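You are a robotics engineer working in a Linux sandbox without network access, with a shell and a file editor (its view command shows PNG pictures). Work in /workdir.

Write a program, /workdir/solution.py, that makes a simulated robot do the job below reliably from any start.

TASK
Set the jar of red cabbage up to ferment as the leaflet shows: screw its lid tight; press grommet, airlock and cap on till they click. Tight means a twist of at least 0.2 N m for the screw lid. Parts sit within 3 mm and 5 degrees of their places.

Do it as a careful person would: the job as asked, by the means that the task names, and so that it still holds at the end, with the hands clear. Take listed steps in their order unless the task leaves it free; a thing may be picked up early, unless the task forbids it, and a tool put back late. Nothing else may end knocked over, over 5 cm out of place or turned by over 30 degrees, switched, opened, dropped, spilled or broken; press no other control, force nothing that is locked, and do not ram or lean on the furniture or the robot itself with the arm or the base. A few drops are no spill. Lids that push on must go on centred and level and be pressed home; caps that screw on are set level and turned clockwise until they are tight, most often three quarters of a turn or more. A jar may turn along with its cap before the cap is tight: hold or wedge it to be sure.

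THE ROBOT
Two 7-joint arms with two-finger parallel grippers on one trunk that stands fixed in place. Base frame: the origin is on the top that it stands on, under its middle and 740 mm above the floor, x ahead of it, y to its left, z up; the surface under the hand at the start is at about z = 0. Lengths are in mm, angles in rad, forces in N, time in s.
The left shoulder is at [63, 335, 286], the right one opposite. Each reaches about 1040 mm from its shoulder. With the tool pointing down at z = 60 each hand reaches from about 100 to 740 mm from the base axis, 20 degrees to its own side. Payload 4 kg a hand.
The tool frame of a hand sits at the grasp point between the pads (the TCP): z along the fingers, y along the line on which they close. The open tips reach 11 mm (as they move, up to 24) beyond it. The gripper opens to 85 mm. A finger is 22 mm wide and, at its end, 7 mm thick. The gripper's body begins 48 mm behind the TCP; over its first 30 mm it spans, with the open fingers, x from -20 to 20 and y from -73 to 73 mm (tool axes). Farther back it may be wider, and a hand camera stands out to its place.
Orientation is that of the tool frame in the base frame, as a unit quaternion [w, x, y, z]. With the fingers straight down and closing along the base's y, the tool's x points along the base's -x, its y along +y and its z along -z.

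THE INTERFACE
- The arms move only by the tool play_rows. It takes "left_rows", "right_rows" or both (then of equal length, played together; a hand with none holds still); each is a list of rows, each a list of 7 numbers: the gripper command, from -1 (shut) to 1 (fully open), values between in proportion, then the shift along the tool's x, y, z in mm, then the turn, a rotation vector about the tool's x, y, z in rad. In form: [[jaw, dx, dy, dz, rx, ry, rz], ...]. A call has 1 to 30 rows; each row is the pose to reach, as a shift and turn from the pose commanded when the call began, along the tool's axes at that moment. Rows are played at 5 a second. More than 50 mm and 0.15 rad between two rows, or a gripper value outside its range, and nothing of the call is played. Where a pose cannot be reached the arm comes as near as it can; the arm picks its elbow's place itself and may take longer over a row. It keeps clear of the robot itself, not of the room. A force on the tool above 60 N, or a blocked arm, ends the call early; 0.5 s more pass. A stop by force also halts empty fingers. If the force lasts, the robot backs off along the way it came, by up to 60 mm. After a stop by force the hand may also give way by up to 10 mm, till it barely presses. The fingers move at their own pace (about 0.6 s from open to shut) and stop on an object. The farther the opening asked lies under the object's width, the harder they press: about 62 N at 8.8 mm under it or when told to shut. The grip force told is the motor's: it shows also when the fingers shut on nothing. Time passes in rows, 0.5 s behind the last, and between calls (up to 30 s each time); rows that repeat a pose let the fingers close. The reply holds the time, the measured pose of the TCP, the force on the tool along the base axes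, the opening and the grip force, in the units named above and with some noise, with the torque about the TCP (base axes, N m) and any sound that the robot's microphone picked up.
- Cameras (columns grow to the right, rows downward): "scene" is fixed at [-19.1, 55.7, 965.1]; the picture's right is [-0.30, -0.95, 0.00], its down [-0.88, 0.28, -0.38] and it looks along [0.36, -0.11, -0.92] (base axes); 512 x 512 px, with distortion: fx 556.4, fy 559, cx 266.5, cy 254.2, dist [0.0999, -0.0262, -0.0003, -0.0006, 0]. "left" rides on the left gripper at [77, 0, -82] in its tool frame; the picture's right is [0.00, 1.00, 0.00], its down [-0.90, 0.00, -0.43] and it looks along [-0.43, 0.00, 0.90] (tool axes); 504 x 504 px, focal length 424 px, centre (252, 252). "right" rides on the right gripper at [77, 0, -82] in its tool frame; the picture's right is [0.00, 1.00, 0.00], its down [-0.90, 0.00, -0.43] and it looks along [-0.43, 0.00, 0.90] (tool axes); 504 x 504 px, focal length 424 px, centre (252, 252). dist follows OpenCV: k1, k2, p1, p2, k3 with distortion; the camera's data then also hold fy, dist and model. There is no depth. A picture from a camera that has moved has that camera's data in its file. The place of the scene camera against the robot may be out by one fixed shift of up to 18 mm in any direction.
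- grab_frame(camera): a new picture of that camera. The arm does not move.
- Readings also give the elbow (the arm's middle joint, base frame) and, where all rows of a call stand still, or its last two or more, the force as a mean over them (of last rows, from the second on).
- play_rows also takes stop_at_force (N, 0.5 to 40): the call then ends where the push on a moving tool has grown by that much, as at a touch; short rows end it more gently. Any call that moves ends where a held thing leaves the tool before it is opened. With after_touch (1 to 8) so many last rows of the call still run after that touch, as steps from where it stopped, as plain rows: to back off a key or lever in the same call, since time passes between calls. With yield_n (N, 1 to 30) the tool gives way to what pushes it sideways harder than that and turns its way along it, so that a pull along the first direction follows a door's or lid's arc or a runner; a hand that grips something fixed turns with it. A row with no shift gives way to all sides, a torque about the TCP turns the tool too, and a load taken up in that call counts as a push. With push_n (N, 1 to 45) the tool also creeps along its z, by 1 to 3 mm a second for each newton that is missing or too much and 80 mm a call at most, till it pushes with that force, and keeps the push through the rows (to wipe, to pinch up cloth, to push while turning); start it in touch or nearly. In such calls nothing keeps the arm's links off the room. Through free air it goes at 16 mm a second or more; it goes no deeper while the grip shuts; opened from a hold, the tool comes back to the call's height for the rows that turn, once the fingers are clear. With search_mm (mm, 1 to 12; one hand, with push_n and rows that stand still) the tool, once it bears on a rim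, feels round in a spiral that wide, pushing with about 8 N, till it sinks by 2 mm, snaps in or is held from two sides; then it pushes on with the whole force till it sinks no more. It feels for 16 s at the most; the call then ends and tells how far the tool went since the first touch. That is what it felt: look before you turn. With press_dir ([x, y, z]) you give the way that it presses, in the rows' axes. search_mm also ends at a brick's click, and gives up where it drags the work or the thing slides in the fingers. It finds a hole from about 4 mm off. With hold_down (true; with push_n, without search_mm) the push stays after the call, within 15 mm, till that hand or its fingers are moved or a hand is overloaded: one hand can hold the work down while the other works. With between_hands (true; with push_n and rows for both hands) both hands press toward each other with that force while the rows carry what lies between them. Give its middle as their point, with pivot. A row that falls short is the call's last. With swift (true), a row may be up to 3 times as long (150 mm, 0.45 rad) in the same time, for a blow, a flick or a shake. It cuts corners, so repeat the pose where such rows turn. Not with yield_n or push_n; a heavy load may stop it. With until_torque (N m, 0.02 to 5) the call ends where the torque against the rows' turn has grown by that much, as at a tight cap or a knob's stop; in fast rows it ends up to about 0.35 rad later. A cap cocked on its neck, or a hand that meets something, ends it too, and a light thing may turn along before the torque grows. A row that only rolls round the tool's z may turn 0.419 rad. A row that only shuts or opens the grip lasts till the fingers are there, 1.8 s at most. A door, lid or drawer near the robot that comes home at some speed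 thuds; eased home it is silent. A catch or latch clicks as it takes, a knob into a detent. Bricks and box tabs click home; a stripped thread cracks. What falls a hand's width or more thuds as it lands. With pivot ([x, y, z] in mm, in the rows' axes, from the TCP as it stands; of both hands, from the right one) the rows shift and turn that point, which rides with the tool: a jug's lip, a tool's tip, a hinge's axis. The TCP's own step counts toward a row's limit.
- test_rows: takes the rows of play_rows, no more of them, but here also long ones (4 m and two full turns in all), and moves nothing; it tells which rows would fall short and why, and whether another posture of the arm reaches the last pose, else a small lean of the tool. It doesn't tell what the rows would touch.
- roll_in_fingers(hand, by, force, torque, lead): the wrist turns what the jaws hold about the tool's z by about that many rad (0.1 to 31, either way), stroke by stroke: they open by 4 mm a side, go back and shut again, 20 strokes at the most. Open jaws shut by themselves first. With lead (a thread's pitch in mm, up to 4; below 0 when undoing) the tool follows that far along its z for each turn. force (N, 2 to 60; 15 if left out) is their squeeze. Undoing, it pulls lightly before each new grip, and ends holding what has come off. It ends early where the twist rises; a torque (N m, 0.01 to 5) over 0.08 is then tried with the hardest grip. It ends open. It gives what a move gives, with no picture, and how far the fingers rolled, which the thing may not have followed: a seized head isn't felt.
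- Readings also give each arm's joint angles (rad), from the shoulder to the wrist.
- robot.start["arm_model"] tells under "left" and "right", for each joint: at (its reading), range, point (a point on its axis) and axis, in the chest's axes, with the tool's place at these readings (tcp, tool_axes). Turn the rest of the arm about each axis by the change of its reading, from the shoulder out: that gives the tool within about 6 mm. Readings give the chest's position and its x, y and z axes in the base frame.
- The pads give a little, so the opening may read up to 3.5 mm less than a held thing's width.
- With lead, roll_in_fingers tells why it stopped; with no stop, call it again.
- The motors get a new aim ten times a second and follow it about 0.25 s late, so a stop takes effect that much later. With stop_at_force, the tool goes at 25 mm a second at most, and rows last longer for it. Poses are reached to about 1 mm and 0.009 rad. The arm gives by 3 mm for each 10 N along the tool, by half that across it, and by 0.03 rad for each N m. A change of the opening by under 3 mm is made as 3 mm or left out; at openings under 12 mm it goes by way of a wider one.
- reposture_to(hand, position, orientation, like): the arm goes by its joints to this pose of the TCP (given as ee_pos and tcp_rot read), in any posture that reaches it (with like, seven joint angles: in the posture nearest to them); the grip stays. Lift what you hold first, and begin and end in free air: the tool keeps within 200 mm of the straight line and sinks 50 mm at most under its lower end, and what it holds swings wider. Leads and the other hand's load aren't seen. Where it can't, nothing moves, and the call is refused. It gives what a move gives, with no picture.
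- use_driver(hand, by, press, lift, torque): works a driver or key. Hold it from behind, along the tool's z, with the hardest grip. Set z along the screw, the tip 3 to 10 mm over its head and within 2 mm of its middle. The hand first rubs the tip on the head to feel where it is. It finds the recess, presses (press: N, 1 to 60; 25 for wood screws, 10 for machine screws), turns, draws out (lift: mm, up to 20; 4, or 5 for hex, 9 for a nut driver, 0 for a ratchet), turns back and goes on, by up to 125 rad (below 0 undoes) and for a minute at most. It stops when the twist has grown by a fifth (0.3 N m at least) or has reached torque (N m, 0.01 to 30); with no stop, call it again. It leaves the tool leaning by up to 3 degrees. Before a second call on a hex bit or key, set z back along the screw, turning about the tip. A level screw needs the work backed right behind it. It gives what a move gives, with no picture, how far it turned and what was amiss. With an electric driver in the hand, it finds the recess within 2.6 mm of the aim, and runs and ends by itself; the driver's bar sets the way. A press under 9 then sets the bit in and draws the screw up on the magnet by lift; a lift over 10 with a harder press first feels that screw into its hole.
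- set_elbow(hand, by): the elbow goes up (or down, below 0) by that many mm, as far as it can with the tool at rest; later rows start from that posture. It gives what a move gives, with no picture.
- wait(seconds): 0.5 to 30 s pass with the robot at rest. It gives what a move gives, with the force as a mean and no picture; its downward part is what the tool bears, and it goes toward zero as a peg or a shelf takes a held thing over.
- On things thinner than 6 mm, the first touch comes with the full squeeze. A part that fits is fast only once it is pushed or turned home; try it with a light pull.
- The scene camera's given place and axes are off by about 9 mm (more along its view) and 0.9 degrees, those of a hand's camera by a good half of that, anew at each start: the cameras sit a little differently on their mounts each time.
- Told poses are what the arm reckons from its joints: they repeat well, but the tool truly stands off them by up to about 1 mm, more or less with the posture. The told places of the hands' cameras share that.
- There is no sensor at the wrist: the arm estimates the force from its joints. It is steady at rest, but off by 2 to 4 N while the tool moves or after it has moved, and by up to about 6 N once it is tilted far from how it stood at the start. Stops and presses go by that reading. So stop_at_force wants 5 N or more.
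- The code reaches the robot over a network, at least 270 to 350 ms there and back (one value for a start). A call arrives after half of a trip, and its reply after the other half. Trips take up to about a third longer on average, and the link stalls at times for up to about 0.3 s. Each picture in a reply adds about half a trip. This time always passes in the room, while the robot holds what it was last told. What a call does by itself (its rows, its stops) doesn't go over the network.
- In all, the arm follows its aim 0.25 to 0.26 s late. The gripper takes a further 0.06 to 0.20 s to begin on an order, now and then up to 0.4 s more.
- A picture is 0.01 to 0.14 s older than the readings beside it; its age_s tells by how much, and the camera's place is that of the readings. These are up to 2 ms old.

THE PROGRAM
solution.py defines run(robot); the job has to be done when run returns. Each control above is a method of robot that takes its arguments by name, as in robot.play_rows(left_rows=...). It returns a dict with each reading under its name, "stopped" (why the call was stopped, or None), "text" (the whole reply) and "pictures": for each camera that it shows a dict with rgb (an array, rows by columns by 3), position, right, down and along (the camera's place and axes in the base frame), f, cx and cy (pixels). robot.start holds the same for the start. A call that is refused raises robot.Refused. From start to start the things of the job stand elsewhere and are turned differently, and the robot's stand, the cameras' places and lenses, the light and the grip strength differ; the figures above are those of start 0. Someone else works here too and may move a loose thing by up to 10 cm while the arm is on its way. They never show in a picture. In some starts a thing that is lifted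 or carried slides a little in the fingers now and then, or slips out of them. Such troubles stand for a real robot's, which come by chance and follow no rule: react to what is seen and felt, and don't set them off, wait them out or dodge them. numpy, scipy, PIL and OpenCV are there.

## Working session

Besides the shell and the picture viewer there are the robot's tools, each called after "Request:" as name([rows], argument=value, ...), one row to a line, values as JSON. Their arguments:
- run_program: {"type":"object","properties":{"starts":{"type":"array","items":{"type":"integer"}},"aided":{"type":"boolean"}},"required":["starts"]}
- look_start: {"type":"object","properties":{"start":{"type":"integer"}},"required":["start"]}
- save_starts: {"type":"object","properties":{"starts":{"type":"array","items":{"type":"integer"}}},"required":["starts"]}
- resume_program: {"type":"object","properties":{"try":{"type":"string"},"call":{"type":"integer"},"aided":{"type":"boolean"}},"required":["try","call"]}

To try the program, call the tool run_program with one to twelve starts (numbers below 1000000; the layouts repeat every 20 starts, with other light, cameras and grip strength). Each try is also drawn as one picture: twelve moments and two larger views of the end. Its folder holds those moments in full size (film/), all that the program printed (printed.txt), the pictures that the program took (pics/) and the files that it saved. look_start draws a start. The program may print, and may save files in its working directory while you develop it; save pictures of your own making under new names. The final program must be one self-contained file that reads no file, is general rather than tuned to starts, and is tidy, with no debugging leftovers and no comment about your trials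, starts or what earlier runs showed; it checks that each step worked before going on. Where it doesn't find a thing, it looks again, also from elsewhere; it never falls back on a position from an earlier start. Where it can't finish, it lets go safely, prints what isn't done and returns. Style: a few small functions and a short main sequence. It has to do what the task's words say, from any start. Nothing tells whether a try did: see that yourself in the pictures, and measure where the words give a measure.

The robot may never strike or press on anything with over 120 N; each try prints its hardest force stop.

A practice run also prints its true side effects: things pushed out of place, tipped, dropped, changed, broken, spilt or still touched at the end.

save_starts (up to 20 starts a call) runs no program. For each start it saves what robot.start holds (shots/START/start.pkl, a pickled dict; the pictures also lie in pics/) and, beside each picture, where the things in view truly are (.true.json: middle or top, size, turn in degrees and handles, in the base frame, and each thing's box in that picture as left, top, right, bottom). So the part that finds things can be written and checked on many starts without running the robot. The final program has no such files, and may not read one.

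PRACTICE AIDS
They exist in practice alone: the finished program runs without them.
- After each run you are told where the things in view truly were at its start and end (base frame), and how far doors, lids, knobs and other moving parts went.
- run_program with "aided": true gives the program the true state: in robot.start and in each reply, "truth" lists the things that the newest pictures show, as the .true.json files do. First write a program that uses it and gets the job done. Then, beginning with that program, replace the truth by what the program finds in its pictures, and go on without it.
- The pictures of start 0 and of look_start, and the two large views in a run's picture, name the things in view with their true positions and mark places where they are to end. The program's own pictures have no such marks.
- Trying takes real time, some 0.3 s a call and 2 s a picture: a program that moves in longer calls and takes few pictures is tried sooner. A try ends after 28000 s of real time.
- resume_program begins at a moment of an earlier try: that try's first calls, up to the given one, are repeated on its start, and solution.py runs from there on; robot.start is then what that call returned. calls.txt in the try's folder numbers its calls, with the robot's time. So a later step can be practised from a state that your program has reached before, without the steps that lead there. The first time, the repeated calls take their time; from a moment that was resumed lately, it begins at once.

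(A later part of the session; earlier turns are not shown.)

```bash
cd /workdir && cat src/c_things.py src/d_arm.py
```

```text
# ---------------------------------------------------------------- the things

def tinted(red, blue, within):
    """Likeness to a hue, given as the logs of red and of blue over green."""
    return lambda shades: np.maximum(0, 1 - np.hypot(shades[..., 0] - shades[..., 1] - red,
                                                     shades[..., 2] - shades[..., 1] - blue) / within)


def standing_out(level, by):
    """How far a level from 0 to 255 lies over its surroundings, as a share of by."""
    level = np.uint8(np.clip(level, 0, 255))
    return np.clip((np.float32(level) - cv2.medianBlur(level, 121)) / by, 0, 1)


def white(shades):
    return standing_out(45 * shades.min(2), 12)


def milky(shades):
    return (white(shades) + standing_out(128 + 200 * (shades[..., 2] - shades[..., 1]), 30)) / 2


def black(shades):
    return tinted(0.03, -0.03, 0.35)(shades) * np.clip((4.9 - shades.max(2)) / 0.8, 0, 1)


def not_green(shades):
    return 4 * np.clip(shades[..., 0] - shades[..., 1], -0.25, 0.08)


def turned(attitude, yaws=YAWS):
    return [pose(rz=yaw) @ attitude for yaw in yaws]


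@dataclass(frozen=True, eq=False)
class Thing:
    name: str
    shape: object
    colour: object
    face: float                 # height, in its own frame, at which it is widest
    attitudes: tuple            # lists of the ways it may lie
    seat: float = 0.0           # its height over the table once home
    tips: tuple = ()            # angles at which it may come to rest after a fall
    mark: Round = None          # a detail that tells its ends apart


@dataclass(frozen=True, eq=False, kw_only=True)
class Part(Thing):
    width: float                # where it is gripped
    squeeze: float              # how far under that width the fingers are asked
    pinches: tuple              # points (y, z) at which to grip it, the best first
    base: Thing                 # what it is centred on
    leans: tuple = (0.0, -0.25, 0.25)
    spare: tuple = None         # y, z and width of a grip that only serves to hand it over
    proud: float = 0.0          # how much higher it may rest before it is brought home
    drop: float = 0.0           # how far it may fall when let go
    press: float = None         # opening of the fingers that press it home


UPRIGHT = [pose()]
LEAFLET = Thing("leaflet", Edged(rectangle((0, 0), (134, 265), 210),
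                                 (((76, 0, 128), (0, 0.468, 0), (10, 210, 148.5)),
                                  ((129, 0, 101), (0, 0.468, 0), (70, 210, 148.5)),
                                  ((100, 0, 10), (0, 0, 0), (100, 213, 12)))),
                not_green, 2, (turned(pose(), np.linspace(-0.3, 0.3, 13)),))
REST = Thing("drying rest", Edged(rectangle((-160, 8), (30, 8), 45) + rectangle((-20, 34), (20, 34), 45), (
    ((-65, 0, 4), (0, 0, 0), (95, 45, 4)), ((0, 0, 17), (0, 0, 0), (20, 45, 17)),
    ((-111, 22, 8), (0, 0, 0), (46, 4, 8)), ((-111, -22, 8), (0, 0, 0), (46, 4, 8)))),
    tinted(0.33, -0.33, 0.45), 8, (turned(pose()),))
JAR = Thing("jar", Round(((57.7, 86, 86), (55.5, 83.5, 83.5), (39, 106, 106), (36.2, 103, 103),
                          (38.8, 132.5, 132.5), (33.8, 138.7, 138.7), (31.2, 139, 139)), clear=True,
                         bulk=((58, 0, 88), (50, 88, 98), (40, 98, 140))),
            tinted(0.4, 0.2, 0.5), 85, (UPRIGHT,))
JAR_RIM = 140.0
WIDE_LEANS = (0.0, -0.25, 0.25, -0.5, 0.5)
SIDE_LEANS = (1.0, 1.25, 0.8, 1.57, -0.8, -1.0, -1.25, -1.57)
SPARE_LEANS = (np.pi, 1.57, -1.57, 2.85, -2.85, 1.85, -1.85)
GRID = Part("press grid", Round(((28.9, 0, 3.6), (23.9, 3.6, 3.6), (5.9, 3.6, 28.5), (3.6, 31, 31)), hollow=23),
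            white, 3.8, (UPRIGHT,), width=12, squeeze=4, pinches=((0, 19),), base=JAR, seat=105)
WEIGHT = Part("weight", Round(((27.9, 1.2, 11.1), (11.9, 11.1, 25), (6.4, 25, 25))),
              tinted(-0.25, 0.3, 0.4), 11, (UPRIGHT,), width=24, squeeze=5, pinches=((0, 20.5),), base=GRID, seat=109)
RING = Part("sealing ring", Hoop(((38.7, 0, 6.8),), clear=True, hollow=33.8),
            tinted(0.78, -0.25, 0.45), 6.4, ([pose(z=16)], UPRIGHT), width=5, squeeze=5,
            pinches=((36, 1), (36, 6.5), (36, 8)), base=JAR, seat=134, leans=(0.0,), proud=8, drop=14)
LID = Part("screw lid", Round(((42.1, 0, 24.1), (20, 24.1, 44), (8.3, 44, 44))),
           tinted(-0.43, -0.31, 0.36), 24, (UPRIGHT,), width=40, squeeze=10, pinches=((0, 34),),
           base=RING, seat=120, proud=7,
           tips=(np.pi,), mark=Round(((39, 0, 0),), clear=True), spare=(40.6, 9, 3))
GROMMET = Part("grommet", Round(((12.8, 8, 18), (5.1, 17, 17)), bulk=((12.8, 7, 16.9),)),
               black, 17, ([pose(z=27)],), width=26, squeeze=8, pinches=((0, 15.5),),
               base=LID, seat=157, leans=(0.0, -0.25, 0.25, *SIDE_LEANS), proud=3, press=0,
               tips=(0, 0.96, 1.57, np.pi), mark=Round(((8, 0.5, 7),)), spare=(0, -0.5, 16))
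CUP = Part("airlock cup", Round(((18, 23.5, 71), (14.8, 71, 71), (17, 21.5, 21.5), (4.4, 1.4, 21))),
           milky, 47, tuple(turned(pose(-47, 0, 18, ry=np.pi / 2), yaws) for yaws in np.split(YAWS, 2)),
           width=36, squeeze=4, pinches=((0, 42), (0, 52), (0, 24)),
           base=LID, seat=154.5, leans=SIDE_LEANS, proud=5, press=22,
           tips=(np.pi,), mark=Round(((4.4, 1.4, 21),)), spare=(0, 8, 9))
FLOAT = Part("float", Round(((10.8, 1, 32.7), (10.1, 34, 34))),
             tinted(0.51, -0.77, 0.42), 30, (UPRIGHT,), width=22, squeeze=4, pinches=((0, 31),),
             base=CUP, seat=187, leans=WIDE_LEANS + SIDE_LEANS, drop=20, tips=(1.57, np.pi),
             mark=Round(((10.9, 29.1, 29.1), (10.9, 30.2, 30.2), (7.9, 0.5, 0.5)), clear=True), spare=(0, 8, 22))
CAP = Part("airlock cap", Round(((21.6, 1, 13.5), (20, 15, 15))),
           tinted(0.17, -0.9, 0.7), 13, (UPRIGHT,), width=43, squeeze=4, pinches=((0, 10),),
           base=CUP, seat=214.5, leans=WIDE_LEANS, proud=5, press=12,
           tips=(np.pi,), mark=Round(((18.2, 0, 0),), clear=True), spare=(0, 4, 43))
PARTS = (GRID, WEIGHT, RING, LID, GROMMET, CUP, FLOAT, CAP)

POLE = Solid(pose(-75, 0, 405, ry=-0.25), 20, 310)
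ROBOT_SOLIDS = [POLE, Solid(pose(z=42), 54, 43), Solid(pose(-5, 0, 56), 85, 28, 56),
                Solid(pose(60, 330, 170), 52, 170), Solid(pose(60, -330, 170), 52, 170)]


# ---------------------------------------------------------------- the arms

UPPER_ARM, FOREARM, WRIST_TO_TCP = 420.8, 314.4, 309.5
JOINT_LIMITS = np.array([3.05, 2.2, 3.05, 2.53, 3.05, 2.04, 3.05])
TRAVEL_HEIGHT = 340.0


class Arm:
    """One arm, its gripper and its camera."""

    def __init__(self, robot, side):
        self.robot, self.side = robot, side
        self.sign = 1 if side == "left" else -1
        self.shoulder = np.array([60.0, 330.0 * self.sign, 285.8])
        self.opening = 85.0         # as last asked
        self.hold = None            # how it last gripped a part
        self.load = None            # pose of the held part in the tool's frame
        self.source = None          # pose of the tool where it took that part
        self.mount = None           # pose of the camera in the tool's frame
        self.clicks = 0
        self.read(robot.start, np.eye(4))

    def read(self, reply, aim):
        """Take in the readings; the aim is the pose that the next rows start from."""
        place, quat, self.force, self.torque, self.width, self.squeeze = (
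            np.array(reply[f"{self.side}_{key}"], float) for key in
            ("ee_pos", "tcp_rot", "contact_force", "ft_torque", "gripper_width", "grasp_force"))
        self.pose = pose(*place, *Rotation.from_quat(np.roll(quat, -1)).as_rotvec())
        self.clicks += "snap" in str(reply.get("heard"))
        lag = step_of(inverse(aim) @ self.pose)
        self.aim = self.pose if reply.get("stopped") or length(lag[:3]) > 2.5 or length(lag[3:]) > 0.02 else aim

    def holds(self):
        return self.squeeze > 2.5 and self.width > 2

    def posture(self, tool):
        """Joint angles, elbow up, for a pose of the tool, and the least margin to a limit or to the pole."""
        reach = apply(tool, -WRIST_TO_TCP * UP) - self.shoulder
        bend = (reach @ reach - UPPER_ARM ** 2 - FOREARM ** 2) / (2 * UPPER_ARM * FOREARM)
        elbow = np.arccos(np.clip(bend, -1, 1))
        lift = np.arctan2(length(reach[:2]), reach[2]) - np.arctan2(
            FOREARM * np.sin(elbow), UPPER_ARM + FOREARM * np.cos(elbow))
        wrist = pose(ry=-lift - elbow) @ pose(rz=-azimuth(reach)) @ tool
        joints = np.array([-azimuth(reach), lift, 0, elbow, azimuth(wrist[:, 2]), np.arccos(wrist[2, 2]),
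                           np.arctan2(-wrist[2, 1], wrist[2, 0])])
        joints[::2] *= self.sign
        forearm = np.linspace(apply(pose(rz=azimuth(reach)) @ pose(ry=lift), UPPER_ARM * UP), reach, 12)
        off_pole = POLE.distance(self.shoulder + forearm).min() / 100 - 0.5
        return joints, min(*(JOINT_LIMITS - np.abs(joints)), elbow - 0.25, joints[5] - 0.25, off_pole)

    def tool_at(self, joints):
        yaw, lift, _, elbow, twist, bend, roll = joints * self.sign ** np.arange(1, 8)
        return (pose(*self.shoulder, rz=-yaw) @ pose(ry=lift) @ pose(z=UPPER_ARM, ry=elbow)
                @ pose(z=FOREARM, rz=twist) @ pose(ry=bend) @ pose(z=WRIST_TO_TCP, rz=roll + np.pi))

    def above(self, tool):
        """The pose at travelling height over a pose, drawn in where it would be out of reach."""
        high = raised(tool, max(0.0, TRAVEL_HEIGHT - tool[2, 3]))
        reach = apply(high, -WRIST_TO_TCP * UP) - self.shoulder
        high[:2, 3] -= reach[:2] * max(0.0, 1 - np.sqrt(700 ** 2 - reach[2] ** 2) / length(reach[:2]))
        return high

    def outward(self, place, by=0.0):
        """Fingers down at a place, with the camera on the side away from the shoulder and then turned on."""
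        return pointing(place, azimuth(place - self.shoulder) + by)

    def play(self, steps, **options):
        """Play rows of a shift and a turn in the tool's axes, at the opening last asked; gives why it stopped."""
        rows = [[self.opening / 42.5 - 1, *map(float, step)] for step in steps]
        reply = self.robot.play_rows(**{f"{self.side}_rows": rows}, **options)
        self.read(reply, self.aim @ pose(*steps[-1]))
        return reply["stopped"]

    def bear_down(self, force):
        self.play(np.zeros((8, 6)), push_n=force)
        self.aim = self.pose

    def grip(self, opening):
        self.opening = opening
        self.play(np.zeros((4, 6)))

    def glide(self, target, **options):
        """Go straight to a pose through free air, easing in and out."""
        for _ in range(3):
            step = step_of(inverse(self.aim) @ target)
            count = 2 + int(max(length(step[:3]) / 28, length(step[3:]) / 0.08))
            stop = self.play(np.outer(np.r_[1 - np.cos(np.linspace(0, np.pi, count + 1)[1:]), 2] / 2, step), **options)
            if length(self.force) > 25 or stop and "left the tool" not in stop:
                raise Trouble("the hand met something")
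            if length((self.aim - target)[:3, 3]) < 0.3:
                return
        raise Trouble("the arm fell short")

    def lower(self, height, slack):
        """Go slowly down to a height or to a touch, twice if that comes more than slack too soon; gives the rest."""
        for _ in range(2):
            step = np.r_[(height - self.aim[2, 3]) * self.aim[2, :3], 0, 0, 0]
            self.play(np.linspace(0, step, 2 + min(29, int(length(step) / 3)))[1:], stop_at_force=6)
            if self.pose[2, 3] < height + slack:
                break
        return self.pose[2, 3] - height

    def feel_in(self):
        """Feel round on a rim till the load sinks in."""
        self.play(np.zeros((3, 6)), push_n=10, search_mm=4, press_dir=(-self.aim[2, :3]).tolist())
        self.aim = self.pose

    def rise(self, by):
        """Ease off what the hand bears on and go straight up."""
        self.play(np.outer(np.linspace(0.1, 1, 10) ** 2, np.r_[by * self.aim[2, :3], 0, 0, 0]))

    def reach(self, by, **options):
        """Go straight along the fingers."""
        self.play(np.linspace(0, (0, 0, by, 0, 0, 0), 21)[1:], **options)

    def swing(self, target, splits=3):
        """Go up to travelling height and by the joints to a pose there, in halves if that is refused."""
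        if self.pose[2, 3] < TRAVEL_HEIGHT - 5:
            self.glide(self.above(self.aim))
        quat = np.roll(Rotation.from_matrix(target[:3, :3]).as_quat(), 1)
        try:
            self.read(self.robot.reposture_to(hand=self.side, position=target[:3, 3].tolist(), orientation=quat.tolist(),
                                              like=self.posture(target)[0].tolist()), target)
        except self.robot.Refused:
            if not splits:
                raise
            for stop in self.above(self.tool_at((self.posture(self.aim)[0] + self.posture(target)[0]) / 2)), target:
                self.swing(stop, splits - 1)

    def park(self):
        place = np.array([60.0, 640.0 * self.sign, 380.0])
        if length(self.pose[:3, 3] - place) > 10:
            self.swing(self.outward(place))

    def look(self):
        return View(self, self.robot.grab_frame(camera=self.side)["pictures"][self.side])
```

```bash
cd /workdir && cat src/e_scene.py src/f_plan.py
```

```text
# ---------------------------------------------------------------- keeping track

SEEN = 0.22                     # least share of a thing's outline that counts as seeing it


def top_of(thing):
    return max(high for _, _, high in thing.shape.cylinders)


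def radius_of(thing):
    return thing.shape.cylinders[0][0]


def middle(thing, where):
    """Level axes at a thing's middle."""
    return pose(*apply(where, thing.face * UP))


def sliding(thing, where, by):
    """The spread of a thing that can only slide and turn on its support."""
    turns = isinstance(thing.shape, Edged) or tilt(where) > 0.5
    return by, by, 0, 0, 0, turns * by / (100 if isinstance(thing.shape, Edged) else 40)


def coloured(thing, where, views, hiders):
    """Whether a part's colour shows just inside its rim."""
    if thing not in PARTS:
        return True
    radius, _, high = thing.shape.cylinders[0]
    points = apply(where, (radius - 2.4) * np.column_stack([np.cos(YAWS), np.sin(YAWS), 0 * YAWS]) + high * UP)
    tints = np.hstack([view.tints(thing.colour, points, hiders) for view in views])
    return tints.sum() > 0.12 * len(tints)


def match(thing, where, by, views, hiders, rounds=12):
    """Slide a thing by some mm till its outline fits; the score counts only if its colour is there too."""
    where, score = fit(thing.shape, where, middle(thing, where), sliding(thing, where, by), views, hiders, rounds)
    return where, score * coloured(thing, where, views, hiders)


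def weigh(thing, where, by, views, hiders):
    """Like match, but the thing's mark counts for much, either way, wherever it should show."""
    where, score = match(thing, where, by, views, hiders, 9)
    if thing.mark and score > 0:
        _, shown = fit(thing.mark, where, middle(thing, where), sliding(thing, where, 0.4), views,
                       hiders + thing.shape.solids(where)[:1], 6)
        score += 1.5 * (shown - 0.4 * score) * (shown != 0)
    return where, score


def fallen(thing):
    """Lists of the ways a thing may lie on the table after a fall."""
    for angle in thing.tips:
        tipped = pose(ry=angle) @ pose(z=-thing.face)
        lowest = min(apply(tipped, np.array([radius, 0, z]))[2] for shape in (thing.shape, thing.mark) if shape
                     for radius, *ends in shape.cylinders for z in ends)
        for yaws in np.split(YAWS, 8) if tilt(tipped) > 0.1 else [[0.0]]:
            yield turned(raised(tipped, -lowest), yaws)


def simplest(thing, where, frame, spreads, views, hiders, margin):
    """Fit a thing within a small spread, and within a wide one only if that is better by a margin."""
    small, wide = (fit(thing.shape, where, frame, spread, views, hiders, 15) for spread in spreads)
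    return wide if wide[1] > small[1] + margin else small


class Scene:
    """Where everything was last seen."""

    def __init__(self, robot):
        self.arms = [Arm(robot, "left"), Arm(robot, "right")]
        self.refused = robot.Refused
        self.poses = {}
        self.stack = [JAR]
        self.fast = set()           # parts on the jar that are not to be taken off again
        self.bounds = None          # least and greatest y at which a thing of this job can be
        self.upset = set()          # things that were lost from sight and may have fallen over
        self.misses = []            # things that a close look did not bear out, and where
        self.grips = []             # arms and poses of the tool already tried on the present part

    def solids(self, *but):
        return ROBOT_SOLIDS + [solid for thing, where in self.poses.items() if thing not in but
                               for solid in thing.shape.solids(where)]

    def hiders(self, thing):
        return self.solids(*(self.stack[:self.stack.index(thing)] if thing in self.stack else []), thing)

    def seat(self, part):
        return pose(*self.poses[part.base][:2, 3], part.seat)

    def top(self):
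        return max(thing.seat + top_of(thing) for thing in self.stack)

    def over_jar(self, part):
        return part in self.poses and JAR in self.poses and length((self.poses[part] - self.poses[JAR])[:2, 3]) < 15

    def add(self, part):
        """Take a part to be on the jar, until a look says otherwise."""
        self.poses[part] = self.seat(part)
        self.stack.append(part)

    def put(self, thing, where):
        """Note a thing's pose; what is on the jar moves as one."""
        self.poses[thing] = where
        for other in self.stack * (thing in self.stack):
            self.poses[other] = pose(*where[:2, 3], other.seat)

    def lose(self, thing):
        """Forget where a thing is, so that it is searched for."""
        for lost in self.stack if thing in self.stack else [thing]:
            self.poses.pop(lost, None)
        self.upset.add(thing)

    def doubt(self, thing):
        """Forget where a thing is, and think less of that place from now on."""
        self.misses.append((thing, self.poses[thing]))
        self.lose(thing)

    def refit(self, thing, view, by):
        """Find a thing within some mm of its last place."""
        where, score = match(thing, self.poses[thing], by, [view], self.hiders(thing))
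        if score < SEEN:
            self.doubt(thing)
            raise Trouble(f"the {thing.name} is not where it was")
        self.put(thing, where)

    def refine(self, thing, view):
        """Take a closer look into account, if it shows enough of a thing."""
        where, score = match(thing, self.poses[thing], 1.5, [view], self.hiders(thing))
        if score > 2 * SEEN:
            self.put(thing, where)

    def attitudes(self, thing):
        """Lists of the ways a thing may be standing or lying now."""
        if thing in self.stack:
            return [[pose(z=thing.seat)]]
        return [*thing.attitudes, *(fallen(thing) if thing in self.upset else ())]

    def check_attitude(self, part, view):
        """Make sure from close by which way a part points."""
        now, hiders = self.poses[part], self.hiders(part)
        place = pose(*middle(part, now)[:2, 3])
        ways = [weigh(part, way, 6, [view], hiders) for way in
                [now] + [place @ way for ways in self.attitudes(part) for way in ways[::2]]]
        where, score = max(ways, key=lambda way: way[1] - 0.05 * (way[0][:3, 2] @ now[:3, 2] < 0.95))
        if score > SEEN:
            self.put(part, where)
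            if where[:3, 2] @ now[:3, 2] < 0.95:
                raise Trouble("it lies another way")

    def search(self, thing, views):
        """Look for a thing anywhere on the table; tells whether it was found."""
        hiders, found = self.hiders(thing), []
        for attitudes in self.attitudes(thing):
            for where, contrast in likely_poses(thing, attitudes, views, hiders):
                where, score = (match if thing in self.stack else weigh)(thing, where, 5, views, hiders)
                misses = sum(other is thing and length((place - where)[:3, 3]) < 20 for other, place in self.misses)
                if score > 0.6 * SEEN and (thing not in self.upset or self.bounds[0] < where[1, 3] < self.bounds[1]):
                    found.append((score * contrast * 0.3 ** misses, where))
        if found:
            _, where = max(found, key=lambda candidate: candidate[0])
            spread = (3, 3, 5, 0.12, 0.12, 0.05) if thing in PARTS and thing not in self.stack else np.zeros(6)
            self.put(thing, simplest(thing, where, middle(thing, where), (sliding(thing, where, 2), spread), views,
                                     hiders, 0.15)[0])
        return bool(found)

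    def other(self, arm):
        return self.arms[self.arms[0] is arm]

    def true_up(self, arm, views):
        """Turn a camera about the pads so that its views agree on where the things are."""
        step, _ = align([(thing.shape, where, view.tool, view, self.hiders(thing)) for view in views if view.arm is arm
                         for thing, where in self.poses.items()], (0, 0, 0, 0.012, 0.012, 0.005), 9)
        arm.mount = inverse(pose(*step)) @ arm.mount

    def search_all(self, views):
        self.search(LEAFLET, views)
        any(self.search(thing, views) for thing in (LID, RING, JAR) if thing in self.stack)
        for thing in (REST, *PARTS):
            if thing not in self.stack:
                self.search(thing, views)

    def survey(self, shift):
        """Look round with the free hands and find the jar and all that is not yet on it."""
        views, untried = [], [arm for arm in self.arms if arm.mount is None]
        for arm in self.arms:
            if arm.load is None:
                self.other(arm).park()
                arm.grip(85)
                for yaw in np.linspace(-2.6, 2.6, 6):
                    arm.swing(arm.outward(np.array([290 - shift, (130 - shift) * arm.sign, TRAVEL_HEIGHT]), yaw))
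                    views.append(arm.look())
                if arm in untried:
                    calibrate(arm, views[-6:])
        self.search_all(views)
        if untried:
            for arm in untried:
                self.true_up(arm, views)
            self.search_all(views)
            sides = [0, *(where[1, 3] for where in self.poses.values())]
            self.bounds = min(sides) - 120, max(sides) + 200

    def find(self, *things):
        """Look round, from other places if need be, till the things are found."""
        for shift in (0, 70, -70, None):
            missing = [thing.name for thing in things if thing not in self.poses]
            if missing and shift is None:
                raise Missing("not found: " + ", ".join(missing))
            if missing:
                self.survey(shift)


# ---------------------------------------------------------------- choosing how to hold the hand

LOOK_RISE = 90.0
WORST_STRAIN = 10.0
MEETING = (390.0, 0.0, 420.0)   # where one hand holds a part out to the other
STAND_OFF = 100.0


def hand_balls(opening):
    """The hand as balls (x, y, z, radius) in the tool's frame."""
    balls = [(83, 0, -95, 24), (0, 0, -63, 20)] + [(0, 0, z, 46) for z in range(-125, -330, -40)]
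    for side in (-1, 1):
        balls += [(55, 28 * side, -150, 22), (0, 25 * side, -63, 20), (0, side * (43 + 0.12 * opening), -63, 20)]
        for behind, radius in ((3.5, 3.5), (12, 3.5), (22, 6.5), (38, 9), (59, 15)):
            balls += [(x * max(0, 11 - radius), side * (opening / 2 + radius), fingertip(opening) - behind, radius)
                      for x in (-1, 0, 1)]
    return np.array(balls)


def surroundings(scene, arm, *but):
    """What a hand has to keep off: the things, the table, the other arm and the neighbours' places."""
    sides = [where[1, 3] for where in scene.poses.values()]
    return scene.solids(*but) + [
        Solid(pose(z=-50), 2000, 2000, 50), Solid(pose(60, -330 * arm.sign, 400), 68, 400),
        Solid(pose(350, min(sides) - 220, 0), 250, 100, 270), Solid(pose(350, max(sides) + 260, 0), 250, 100, 270),
        Solid(pose(700, 0, 0), 60, 2000, 270)]


def rooms(tool, stops, balls, solids):
    """How near the hand comes to each solid on a way through some places, its attitude kept."""
    way = np.vstack([np.linspace(start, end, 7) for start, end in zip(stops, stops[1:])])
    points = way[:, None] + balls[:, :3] @ tool[:3, :3].T
    return np.array([np.min(solid.distance(points) - balls[:, 3]) for solid in solids])


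def strain(arm, tool, balls, solids):
    """How awkward it is to come down to a pose: joints near their limits, little room, a leaning hand."""
    stops = tool, raised(tool, LOOK_RISE), arm.above(tool)
    margin = min(arm.posture(stop)[1] for stop in stops)
    if margin < 0.04:
        return np.inf
    room = rooms(tool, [stop[:3, 3] for stop in stops], balls, solids)
    return np.sum(np.exp(-room / 10) + 1.5 * np.maximum(0, 1.8 - room)) + 0.05 / margin + 0.5 * tilt(tool)


def approaches(arm, where, hold, opening, solids):
    """The tool's poses round a part's axis that are at hold in the part's frame, each with its strain."""
    balls, tools = hand_balls(opening), [where @ pose(rz=yaw) @ hold for yaw in YAWS]
    return [(cost, tool) for tool in tools if (cost := strain(arm, tool, balls, solids)) < WORST_STRAIN]


def turn_between(one, other):
    return np.arccos(np.clip((np.sum(one[:3, :3] * other[:3, :3]) - 1) / 2, -1, 1))


def nearest(tool, choices):
    """The easiest of some approaches for a tool that comes from a pose, and its cost."""
    return min(((cost + 0.4 * turn_between(tool, other), other) for cost, other in choices),
               key=lambda pair: pair[0], default=(np.inf, None))


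@dataclass(frozen=True)
class Hold:
    """A way to grip a part."""
    pose: np.ndarray            # of the tool, in the part's frame
    width: float                # of the part between the fingers
    opening: float              # of the fingers as they come
    handicap: float
    spare: bool


def holds_on(part):
    """The ways to grip a part, with the fingers wide or only just open enough."""
    grips = [(y, z + 6 * abs(np.sin(lean)), part.width, lean, 1.5 * rank + 0.25 * order, False)
             for rank, (y, z) in enumerate(part.pinches) for order, lean in enumerate(part.leans)]
    grips += [(*part.spare, lean, 8 + 0.2 * order, True) for order, lean in enumerate(SPARE_LEANS) if part.spare]
    return [Hold(pointing((0, y, z), 0, lean) @ pose(z=6 - fingertip(width)), width, width + gap, handicap + more, spare)
            for y, z, width, lean, handicap, spare in grips for gap, more in ((14, 0), (7, 1.5))]


def settings(scene, arm, part, hold):
    """The approaches with which a tool that is at a pose in a part's frame can set it on the jar."""
    return approaches(arm, scene.seat(part), hold, part.width + 8, surroundings(scene, arm, part, *scene.stack))


def staleness(scene, arm, tool):
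    """A handicap for a grip that is like one already tried."""
    return sum(np.exp(-turn_between(tool, other) - length((tool - other)[:3, 3]) / 50)
               for user, other in scene.grips if user is arm)


def plan_grip(scene, part):
    """The arm, the hold and the tool's pose that suit best both where the part lies and where it is to go."""
    options = []
    for arm, hold in product(scene.arms, holds_on(part)):
        around = surroundings(scene, arm, part, *(scene.stack if scene.over_jar(part) else ()))
        takings = approaches(arm, scene.poses[part], hold.pose, hold.opening, around)
        ways = takings and not hold.spare and settings(scene, arm, part, hold.pose)
        options += [(hold.handicap + cost + staleness(scene, arm, tool) + (0 if hold.spare else nearest(tool, ways)[0]),
                     arm, hold, tool) for cost, tool in takings]
    cost, *choice = min(options, key=lambda option: option[0], default=[np.inf])
    if cost == np.inf:
        scene.doubt(part)
        raise Trouble(f"no room to take the {part.name}")
    return choice


def gap_between(balls, others, where):
    """The least room between two sets of balls, the second of which is at a pose."""
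    return np.min(length(balls[:, None, :3] - apply(where, others[:, :3]), axis=-1) - balls[:, 3:] - others[:, 3])


def awkwardness(arm, tool):
    """How awkward it is to come along the fingers to a pose in the air."""
    margin = min(arm.posture(stop)[1] for stop in (tool, tool @ pose(z=-STAND_OFF)))
    return 0.2 / margin + tool[1, 2] * arm.sign if margin > 0.1 and tool[2, 2] < 0.15 else np.inf


def plan_hand_over(scene, giver, part):
    """The pose at which one hand holds a part out, a hold for the other and its tool's pose in the part's frame."""
    taker, options, own = scene.other(giver), [], hand_balls(giver.width)
    offers = [pose(*MEETING, rz=heading - giver.sign * np.pi / 2) @ pose(ry=np.pi / 2 + dip) @ pose(rz=roll)
              for heading in (-0.6, 0, 0.6) for dip in (0, 0.7, 1.3) for roll in YAWS[::3]]
    offers = [(cost, offer) for offer in offers if (cost := awkwardness(giver, offer)) < np.inf]
    for hold in (hold for hold in holds_on(part) if not hold.spare):
        onward = min((cost for cost, _ in settings(scene, taker, part, hold.pose)), default=np.inf)
        for on_part in turned(hold.pose, YAWS[::3]):
            gap = min(gap_between(own, hand_balls(opening), giver.load @ on_part @ pose(z=-back))
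                      for opening, back in ((hold.width, 0), (hold.opening, 0), (hold.opening, 25), (hold.opening, 60)))
            if gap > 1.5 and onward < np.inf:
                options += [(hold.handicap + onward + 6 / gap + cost + awkwardness(taker, offer @ giver.load @ on_part),
                             offer, hold, on_part) for cost, offer in offers]
    cost, *choice = min(options, key=lambda option: option[0], default=[np.inf])
    if cost == np.inf:
        raise Trouble("no way to hand it over")
    return choice


def vantage(scene, part, tool, view):
    """A pose near one over the jar from which the camera sees past the fingers and the part to what that goes on."""
    if tilt(tool) < 0.55:
        return tool @ pose(-55, 0, -62)
    arm, base, where = view.arm, part.base.shape, scene.poses[part.base]

    def cost(stop):
        shown = len(trace(base, where, where, view.moved_to(stop), part.shape.solids(stop @ arm.load))[0])
        return (strain(arm, stop, hand_balls(part.width), surroundings(scene, arm, part))
                + length((stop - tool)[:3, 3]) / 100 + 2 * turn_between(stop, tool) - min(shown, 160) / 25)

    return min((tool @ pose(ry=-dip * np.sign(tool[2, 0])) @ pose(0, y, z)
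                for dip in (0, 0.5) for y in (-90, -60, 60, 90) for z in (0, -50, -100, -150)), key=cost)


def carry(scene, arm, part, target):
    """Bring a part to a pose of the tool: straight across where the way is free, else by way of travelling height."""
    corner = raised(arm.aim, max(0.0, target[2, 3] - arm.aim[2, 3]))
    balls = np.vstack([hand_balls(part.width), np.r_[apply(arm.load, part.face * UP), 45]])
    way = [raised(target, 15) * share + corner * (1 - share) for share in np.linspace(0, 1, 6)]
    if (turn_between(corner, target) < 0.3 and min(arm.posture(stop)[1] for stop in way) > 0.03 and
            rooms(corner, [corner[:3, 3], target[:3, 3]], balls, surroundings(scene, arm, part)).min() > 10):
        arm.glide(corner)
    else:
        arm.swing(arm.above(target))
    arm.glide(target)
```

```bash
cd /workdir && cat src/g_steps.py; cat dev/log.py
```

```text
# ---------------------------------------------------------------- the steps

TRIES = 7
LID_PUSH = 36.0
LID_TWIST = 0.55                # N m, leaving room for the error of the reading


def grasp(arm, part, hold):
    """Shut the fingers on a part, and open them again unless they have it; tells whether they do."""
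    arm.grip(max(0, hold.width - part.squeeze))
    if arm.holds() and -part.squeeze - 2 < arm.width - hold.width < 6:
        arm.hold, arm.load = hold, inverse(hold.pose)
    else:
        arm.grip(hold.opening)
    return arm.load is not None


def take(scene, part):
    """Pick a part up, looking twice on the way down; gives the arm that holds it."""
    arm, hold, tool = plan_grip(scene, part)
    on_part = inverse(scene.poses[part]) @ tool
    scene.grips.append((arm, tool))
    scene.other(arm).park()
    arm.swing(arm.above(tool))
    arm.opening = hold.opening
    for rise, doubt in ((LOOK_RISE, 6), (30, 2)):
        arm.glide(raised(tool, rise), stop_at_force=15)
        view = arm.look()
        if rise == LOOK_RISE and (part in scene.upset or part is CUP):
            scene.check_attitude(part, view)
        scene.refit(part, view, doubt)
        tool = scene.poses[part] @ on_part
    come_down(arm, tool, hold.opening)
    if not grasp(arm, part, hold):
        raise Trouble("the grip did not take")
    arm.source = tool
    arm.glide(raised(tool, LOOK_RISE))
    return arm


def hand_over(scene, giver, part):
    """Pass a part to the other hand, in a grip that suits the jar; gives that arm."""
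    taker = scene.other(giver)
    check_load(scene, giver, part)
    offer, hold, on_part = plan_hand_over(scene, giver, part)
    taker.park()
    giver.swing(offer)
    check_load(scene, giver, part)
    taker.grip(hold.opening)
    taker.swing(scene.poses[part] @ on_part @ pose(z=-STAND_OFF))
    taker.reach(STAND_OFF, stop_at_force=8)
    if not grasp(taker, part, hold):
        taker.reach(-STAND_OFF)
        raise Trouble("the other hand did not get it")
    giver.grip(giver.hold.opening)
    giver.load, place = None, giver.source[:3, 3] * (1, 1, 0)
    taker.source = aimed(taker.outward(place), taker.load, pose(*place))
    giver.reach(-STAND_OFF)
    return taker


def put_back(scene, arm, part):
    """Set a held part down where it was taken."""
    scene.other(arm).park()
    arm.swing(arm.above(arm.source))
    arm.glide(raised(arm.source, 30))
    arm.lower(arm.source[2, 3] - 8, 16)
    arm.grip(arm.hold.opening)
    arm.load, scene.poses[part] = None, arm.pose @ arm.load
    arm.rise(60)


def check_grip(arm):
    if not arm.holds():
        raise Trouble("it slipped out of the fingers")


def check_load(scene, arm, part):
    """Look at how a part sits in the fingers; gives the view."""
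    check_grip(arm)
    view = arm.look()
    squashed = arm.width < part.width - 2 and not arm.hold.spare
    squash = np.diag([1, (arm.width + 0.7) / part.width if squashed else 1, 1, 1])
    where, score = simplest(part, view.tool @ arm.load @ squash, view.tool @ pose(z=15),
                            ((0.7, 0.5, 0.7, 0, 0.002, 0), (5, 0.7, 5, 0.01, 0.08, 0.01)), [view], [], 0.1)
    if score > (2 if arm.hold.spare else 1) * SEEN:
        arm.load = inverse(view.tool) @ where @ inverse(squash)
    scene.poses[part] = view.tool @ arm.load
    return view


def aimed(tool, load, seat):
    """The tool's pose, turned no more than need be, that has its load upright on a seat."""
    tool = pose(0, 0, 0, *np.cross((tool @ load)[:3, 2], UP)) @ tool
    return pose(*(seat - tool @ load)[:3, 3]) @ tool


def seat_by_feel(arm, part, height):
    """Lower a part till it rests, and check that the tool then stands at about the height expected."""
    allowed = part.proud + part.drop + 2
    if arm.lower(height - 8, allowed + 8) < 1.5:
        raise Trouble("there is nothing under it")
    if part.press is not None and arm.pose[2, 3] > height + part.proud:
        arm.feel_in()
    check_grip(arm)
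    if arm.pose[2, 3] > height + allowed:
        raise Trouble(f"it stuck {arm.pose[2, 3] - height:.0f} mm too high")


def hovering(scene, arm, part, tool):
    """The pose over a seating one at which both the part and the fingertips clear what is on the jar."""
    return raised(tool, scene.top() + 15 - min(part.seat, apply(tool, fingertip(arm.width) * UP)[2] + 5))


def set_on(scene, arm, part):
    """Carry a part over the jar, line it up by eye, lower it by feel and let go."""
    view = check_load(scene, arm, part)
    _, tool = nearest(arm.aim, settings(scene, arm, part, inverse(arm.load)))
    if tool is None:
        raise Trouble("no way to the jar in this grip")
    scene.other(arm).park()
    carry(scene, arm, part, vantage(scene, part, hovering(scene, arm, part, tool), view))
    scene.refit(part.base, check_load(scene, arm, part), 6)
    arm.glide(hovering(scene, arm, part, aimed(tool, arm.load, scene.seat(part))))
    view = check_load(scene, arm, part)
    if LID in scene.fast:
        scene.refine(part.base, view)
    tool = aimed(tool, arm.load, scene.seat(part))
    arm.glide(raised(hovering(scene, arm, part, tool), -2))
    seat_by_feel(arm, part, tool[2, 3])
    arm.grip(part.width + 8)
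    if part is RING:
        shed_ring(arm)
    arm.load, clear = None, raised(arm.aim, scene.top() - part.seat + 25)
    scene.add(part)
    arm.glide(clear)


def shed_ring(arm):
    """The ring may cling to the inner finger: dip that into the neck and twist it free."""
    arm.lower(JAR_RIM - 17 + fingertip(arm.width), np.inf)
    arm.play(np.outer((1, 1, 0, -1, -1, 0, 0), (0, 0, 0, 0, 0, 0.12)))


def sits(part, off, lean, loose):
    """Whether a part is home, or loosely in its place and ready to be brought home."""
    if loose:
        return length(off[:2]) < 6 and off[2] < 2.5 + part.proud and lean < 6.5 / radius_of(part)
    return length(off[:2]) < (2.7 if part is FLOAT else 4) and off[2] < 2.5 and lean < 0.07


def inspect(scene, arm, part, loose, yaw=0.0):
    """Check from above, and if need be from another side, that a part sits on the jar.

    Gives the pose of the tool over its seat, at the table's height, and how far its top is off sideways.
    """
    proud, top = part.proud * loose, top_of(part) * UP
    spreads = (1.5, 1.5, 0.5 + proud / 2, 0, 0, 0), (5, 5, 6, 0.12, 0.12, 0)
    for turn in (yaw, -1.0):
        scene.find(JAR)
        tool = arm.outward(apply(scene.seat(part), top + (proud + 55) * UP), turn)
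        scene.other(arm).park()
        arm.swing(arm.above(tool))
        arm.opening = 85
        arm.glide(tool)
        view = arm.look()
        if LID in scene.fast:
            scene.refit(CUP if part is FLOAT else LID, view, 6)
        seat = scene.seat(part)
        where, score = simplest(part, raised(seat, proud / 2), middle(part, seat), spreads, [view], scene.hiders(part),
                                0.1 if loose else 0.2)
        seen = score > SEEN and coloured(part, where, [view], scene.hiders(part))
        off = apply(where, top) - apply(seat, top)
        if seen and sits(part, off, tilt(where), loose):
            tool[:3, 3] = *seat[:2, 3], 0
            return tool, off[:2]
        if turn == yaw and LID not in scene.fast:
            scene.lose(JAR)
    if part not in scene.fast and (loose or part not in FINISH):
        scene.stack.remove(part)
        scene.poses[part] = where
        if not seen:
            scene.lose(part)
    raise Trouble("it does not sit right")


def over(scene, arm, part, yaw=0.0):
    """The tool's pose, at the table's height, over a part that sits loosely on the jar."""
    tool, off = inspect(scene, arm, part, True, yaw)
    return pose(*off / 2) @ tool


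def come_down(arm, tool, opening):
    """Bring the fingers, at an opening, down round something."""
    arm.opening = opening
    arm.glide(raised(tool, 28))
    if arm.lower(tool[2, 3], 2.5) > 2.5:
        raise Trouble("the fingers met something on the way down")


def settle_ring(scene, arm, ring):
    """Centre the ring by closing the fingers round it and its ledge, one way and then across."""
    tool = raised(over(scene, arm, ring, 0.8), ring.seat - 3 + fingertip(77))
    for turn in (0.0, np.pi / 2):
        come_down(arm, tool @ pose(rz=turn), 85)
        arm.grip(76.5)
        arm.grip(85)
        arm.rise(28)


def yielding(arm, rest):
    """A shift in the tool's axes that gives way to a sideways force."""
    return np.clip(0.2 * (arm.force - rest)[:2], -1, 1) @ arm.pose[:2, :3]


def press(scene, arm, part):
    """Push a part home with the fingertips."""
    tool = over(scene, arm, part)
    home = part.seat + top_of(part) + fingertip(part.press)
    arm.opening = part.press
    arm.glide(raised(tool, home + part.proud + 8))
    rest, clicks = arm.force, arm.clicks
    arm.lower(home - 3, 20)
    for _ in range(16):
        if arm.clicks > clicks or arm.force[2] - rest[2] > 49:
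            break
        arm.play(np.outer((0.5, 1, 1), np.r_[yielding(arm, rest) + 2.2 * UP, 0, 0, 0]))
    gap = arm.pose[2, 3] - home
    arm.rise(60)
    if arm.clicks == clicks and abs(gap) > 1.5:
        raise Trouble("it did not click")
    scene.fast.add(part)


def centre_float(scene, arm, part):
    """If the float hangs off the middle, slide it over with a light touch of the shut fingertips."""
    tool, off = inspect(scene, arm, part, True)
    scene.fast.add(part)
    if length(off) > 2:
        touch = part.seat + top_of(part) + fingertip(0)
        arm.opening = 0
        arm.glide(pose(*off / 2, touch + 12) @ tool)
        arm.lower(touch - 5, 12)
        arm.bear_down(5)
        arm.play(np.outer((0.3, 0.6, 1, 1), np.r_[-off @ arm.pose[:2, :3], 0, 0, 0]))
        arm.rise(40)


def bears_twist(arm):
    """Turn on in small steps; tells whether the lid stands a twist well over the one asked."""
    arm.bear_down(LID_PUSH)
    for _ in range(6):
        arm.play(np.outer((0.5, 1, 1, 1), (0, 0, 0, 0, 0, 0.035)), push_n=LID_PUSH)
        if arm.torque[2] > LID_TWIST:
            return True
    return False


def turn_lid(arm):
    """Half a turn clockwise, bearing down so that the jar stays put; tells whether the lid came tight."""
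    rest = arm.force
    arm.bear_down(LID_PUSH)
    for _ in range(3):
        give = yielding(arm, rest)
        stopped = arm.play([np.r_[give * min(1, row / 4), 0, 0, 0.05 * row] for row in range(1, 21)],
                           push_n=LID_PUSH, until_torque=0.4)
        if (stopped or arm.torque[2] > LID_TWIST) and bears_twist(arm):
            return True
    return False


def screw(scene, arm, lid):
    """Screw the lid tight, stroke by stroke."""
    tool = raised(over(scene, arm, lid, 1.7), lid.seat + 32 + fingertip(lid.width))
    scene.fast.add(lid)
    for _ in range(6):
        come_down(arm, tool, lid.width + 16)
        arm.grip(lid.width - 12)
        check_grip(arm)
        tight = turn_lid(arm)
        arm.bear_down(1)
        arm.grip(lid.width + 16)
        arm.rise(30)
        if tight:
            return
        angle = step_of(inverse(tool) @ arm.pose)[5] % (2 * np.pi)
        arm.play(np.linspace(0, (0, 0, 0, 0, 0, -angle), 13)[1:])
    raise Trouble("it did not come tight")


FINISH = {RING: settle_ring, LID: screw, GROMMET: press, CUP: press, FLOAT: centre_float, CAP: press}


def fit_part(scene, part):
    """Carry on with a part from where it is now: in the open, in a hand or on the jar."""
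    arm = next((arm for arm in scene.arms if arm.load is not None), None)
    scene.find(LEAFLET, JAR, part)
    if part not in scene.stack:
        arm = arm or take(scene, part)
        if arm.hold.spare:
            arm = hand_over(scene, arm, part)
        set_on(scene, arm, part)
    arm = arm or scene.arms[int(scene.poses[JAR][1, 3] > 0)]
    if part in FINISH:
        FINISH[part](scene, arm, part)
    inspect(scene, arm, part, False)


def recover(scene, part, let_go):
    """Lift the hands clear; note a part that has slipped out, and if told so put back one that is still held."""
    for arm in scene.arms:
        if arm.pose[2, 3] < TRAVEL_HEIGHT - 60:
            arm.rise(60)
        if arm.load is not None and not arm.holds():
            arm.load = None
            (scene.add if scene.over_jar(part) else scene.lose)(part)
        if arm.load is not None and let_go:
            put_back(scene, arm, part)


def persist(scene, part):
    """Try a part several times, now and then with a new grip; tells whether it is on."""
    scene.grips.clear()
    for count in range(TRIES):
        try:
            if count:
                recover(scene, part, count % 3 == 0)
            fit_part(scene, part)
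            return True
        except (Trouble, scene.refused) as trouble:
            print(f"{part.name}: {trouble}")
            if isinstance(trouble, Missing):
                break
    return False


def withdraw(scene, part):
    """Let go safely and take the hands away."""
    for _ in range(3):
        try:
            recover(scene, part, True)
            for arm in scene.arms:
                arm.park()
            return
        except (Trouble, scene.refused) as trouble:
            print(f"Withdrawing: {trouble}")


def run(robot):
    scene = Scene(robot)
    for index, part in enumerate(PARTS):
        if not persist(scene, part):
            print("Not done:", ", ".join(left.name for left in PARTS[index:]))
            break
    withdraw(scene, part)


# ================================================================ DEV ONLY
import pickle, time, traceback
np.set_printoptions(suppress=True, precision=1, linewidth=200)
_L = open('log.txt', 'w'); _PICS = []; _S = {'T': {}, 'n': 0, 'clock': 0, 'scene': None}
def _log(*a): print('%3d %5.0f' % (_S['n'], _S['clock']), *a, file=_L, flush=True)
_TN={'leaflet':'leaflet','drying rest':'drying rest','jar':'jar of red cabbage','press grid':'press grid','weight':'stoneware weight','sealing ring':'sealing ring','screw lid':'screw lid','grommet':'grommet','airlock cup':'airlock cup','float':'float','airlock cap':'airlock cap'}
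_MID={'leaflet':(96.5,0,133),'drying rest':(-65,0,17),'jar':(0,0,70),'press grid':(0,0,15.5),'weight':(0,0,12.5),'sealing ring':(0,0,3.2),'screw lid':(0,0,22),'grommet':(0,0,9),'airlock cup':(0,0,35.5),'float':(0,0,17),'airlock cap':(0,0,7.5)}
_THINGS = (LEAFLET, JAR, REST) + PARTS
def _err(th, W):
    t = _S['T'].get(_TN[th.name])
    return (apply(W, np.array(_MID[th.name], float)) - t['centre'], 'true', t['centre'], 'tilt', t['tilt']) if t else ('?',)
class _Robot:
    def __init__(s, r): s.r = r; s.start = r.start; s.Refused = r.Refused
    def __getattr__(s, name):
        f = getattr(s.r, name)
        def call(**k):
            _S['n'] += 1
            try: rep = f(**k)
            except s.r.Refused as e:
                _log('  REFUSED', name, str(e)[:200]); raise
            _S['clock'] = rep.get('clock', _S['clock'])
            if name == 'grab_frame':
                t = rep.get('truth') or []
                t = t.get('things', t) if isinstance(t, dict) else t
                _S['T'] = {x['name']: x for x in t if 'centre' in x and not (x['name'] == 'leaflet' and not (abs(x['centre'][1]) < 300 and x['centre'][0] < 600))}
                A = [a for a in _S['scene'].arms if a.side == k['camera']][0]
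                p = dict(rep['pictures'][A.side]); p.update(side=A.side, p=A.pose[:3, 3], R=A.pose[:3, :3], w=float(A.width), truth=t, n=_S['n'], load=A.load,
                                                           poses={t.name: w.copy() for t, w in _S['scene'].poses.items()}, stack=[t.name for t in _S['scene'].stack])
                _PICS.append(p)
            else:
                h = k.get('hand') or ('left' if 'left_rows' in k else 'right')
                o = {a: b for a, b in k.items() if a in ('push_n', 'stop_at_force', 'search_mm')}
                x = {a: b for a, b in rep.items() if not a.startswith(('left', 'right', 'chest')) and a not in ('text', 'clock', 'truth', 'pictures', 'stopped')}
                _log('   .', name[:4], h[0], np.array(rep[h + '_ee_pos']), 'F', np.array(rep[h + '_contact_force']), 'Tz', rep[h + '_ft_torque'][2], 'w', rep[h + '_gripper_width'], 'g%d' % rep[h + '_grasp_force'],
                     'q', np.array(rep[h + '_joint angles'])[[2, 6]], ','.join(a[:4] for a in o), rep.get('heard', ''), (rep['stopped'] or '').split('): ')[-1][:(150 if 'search_mm' in k else 36)])
            return rep
        return call
_fit = fit
def fit(shape, where, frame, spread, views, hiders, rounds=12):
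    r = _fit(shape, where, frame, spread, views, hiders, rounds)
    if rounds == 15: _S['two'] = _S.get('two', '') + '/%d' % (100 * r[1])
    return r
_match = match
def match(thing, where, by, views, hiders, rounds=12):
    r = _match(thing, where, by, views, hiders, rounds); _S.pop('two', '')
    if len(views) > 1: _S['sc'] = _S.get('sc', '') + ' %d' % (100 * r[1])
    elif not _S.get('quiet'): _note([thing], where, None, by, r)
    return r
_ca = Scene.check_attitude
def _c(self, part, view):
    _S['quiet'] = 1
    try: _ca(self, part, view)
    finally: _S['quiet'] = 0; _log('attitude', part.name, np.degrees(np.arccos(np.clip(self.poses[part][2, 2], -1, 1))).round(), 'err', *_err(part, self.poses[part]))
Scene.check_attitude = _c
_pg = plan_grip
def plan_grip(scene, part):
    a, h, t = _pg(scene, part); _log('plan', a.side, 'lean %.2f' % np.arctan2(h.pose[0, 2], -h.pose[2, 2]), 'open', h.opening, 'handicap', h.handicap, 'tool z', t[:3, 2] * 10); return a, h, t
_simplest = simplest
def simplest(thing, where, frame, spreads, views, hiders, *m):
    _S['two'] = ''
    r = _simplest(thing, where, frame, spreads, views, hiders, *m)
    if len(views) == 1: _note([thing], where, frame, spreads, r)
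    _S.pop('two', '')
    return r
def _note(th, where, frame, spread, r):
    if 1:
        _log('fit', 'pic%d' % (len(_PICS) - 1), th[0].name, '%.2f' % r[1] + _S.pop('two', ''), 'moved', (r[0] - where)[:3, 3], 'tilt %.1f' % np.degrees(tilt(r[0])), 'err', *_err(th[0], r[0]))
        _PICS[-1].setdefault('fits', []).append((th[0].name, where, frame, spread, r[0], r[1]))
def _wrap(name, owner=None):
    f = getattr(owner, name) if owner else globals()[name]
    def g(*a, **k):
        _log('>>', name, *[getattr(x, 'name', getattr(x, 'side', '')) for x in a])
        try: r = f(*a, **k)
        except Trouble as e:
            _log('!!', name, e); raise
        if isinstance(r, float): _log('<<', name, '%.1f' % r)
        return r
    if owner: setattr(owner, name, g)
    else: globals()[name] = g
for _n in ('take', 'set_on', 'screw', 'press', 'inspect', 'put_back', 'settle_ring', 'centre_float', 'hand_over'):
    if _n in globals(): _wrap(_n)
FINISH = {k: globals()[v.__name__] for k, v in FINISH.items()}
_wrap('survey', Scene)
_search = Scene.search
def _s(self, th, views, *a):
    r = _search(self, th, views, *a); W = self.poses.get(th); _log('search', th.name, None if W is None else (apply(W, np.array(_MID[th.name], float)), round(float(np.degrees(tilt(W))))), _S.pop('sc', '')); return r
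Scene.search = _s
_init = Scene.__init__
def _i(self, robot): _init(self, robot); _S['scene'] = self
Scene.__init__ = _i
_run = run
def run(robot):
    try: _run(_Robot(robot))
    except Exception: _log(traceback.format_exc()); print(traceback.format_exc()[-600:])
    finally: pickle.dump(_PICS, open('pics.pkl', 'wb'))
# RESUME = number of parts already on the jar when a try is resumed
import os
def _resume(n, skip):
    global PARTS_TODO
    init = Scene.__init__
    def i(self, robot):
        init(self, robot); self.stack = [JAR] + list(PARTS[:n]); self.fast = set(PARTS[3:min(n, skip)])
        for a in self.arms:
            a.opening = min(85.0, float(a.width))
            if a.pose[2, 3] < 280: a.rise(40)
    Scene.__init__ = i
    fp = fit_part
    globals()['fit_part'] = lambda scene, part: None if part in PARTS[:skip] else fp(scene, part)
def _offset(**offs):
    f = aimed
    def g(tool, load, seat):
        for p in PARTS:
            if abs(seat[2, 3] - p.seat) < 0.01 and p.name.split()[-1] in offs: seat = pose(*offs[p.name.split()[-1]]) @ seat
        return f(tool, load, seat)
    globals()['aimed'] = g
def _upset(*names):
    init = Scene.__init__
    def i(self, robot): init(self, robot); self.upset = {p for p in PARTS if p.name.split()[-1] in names}; self.bounds = (-480, 500)
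    Scene.__init__ = i
```

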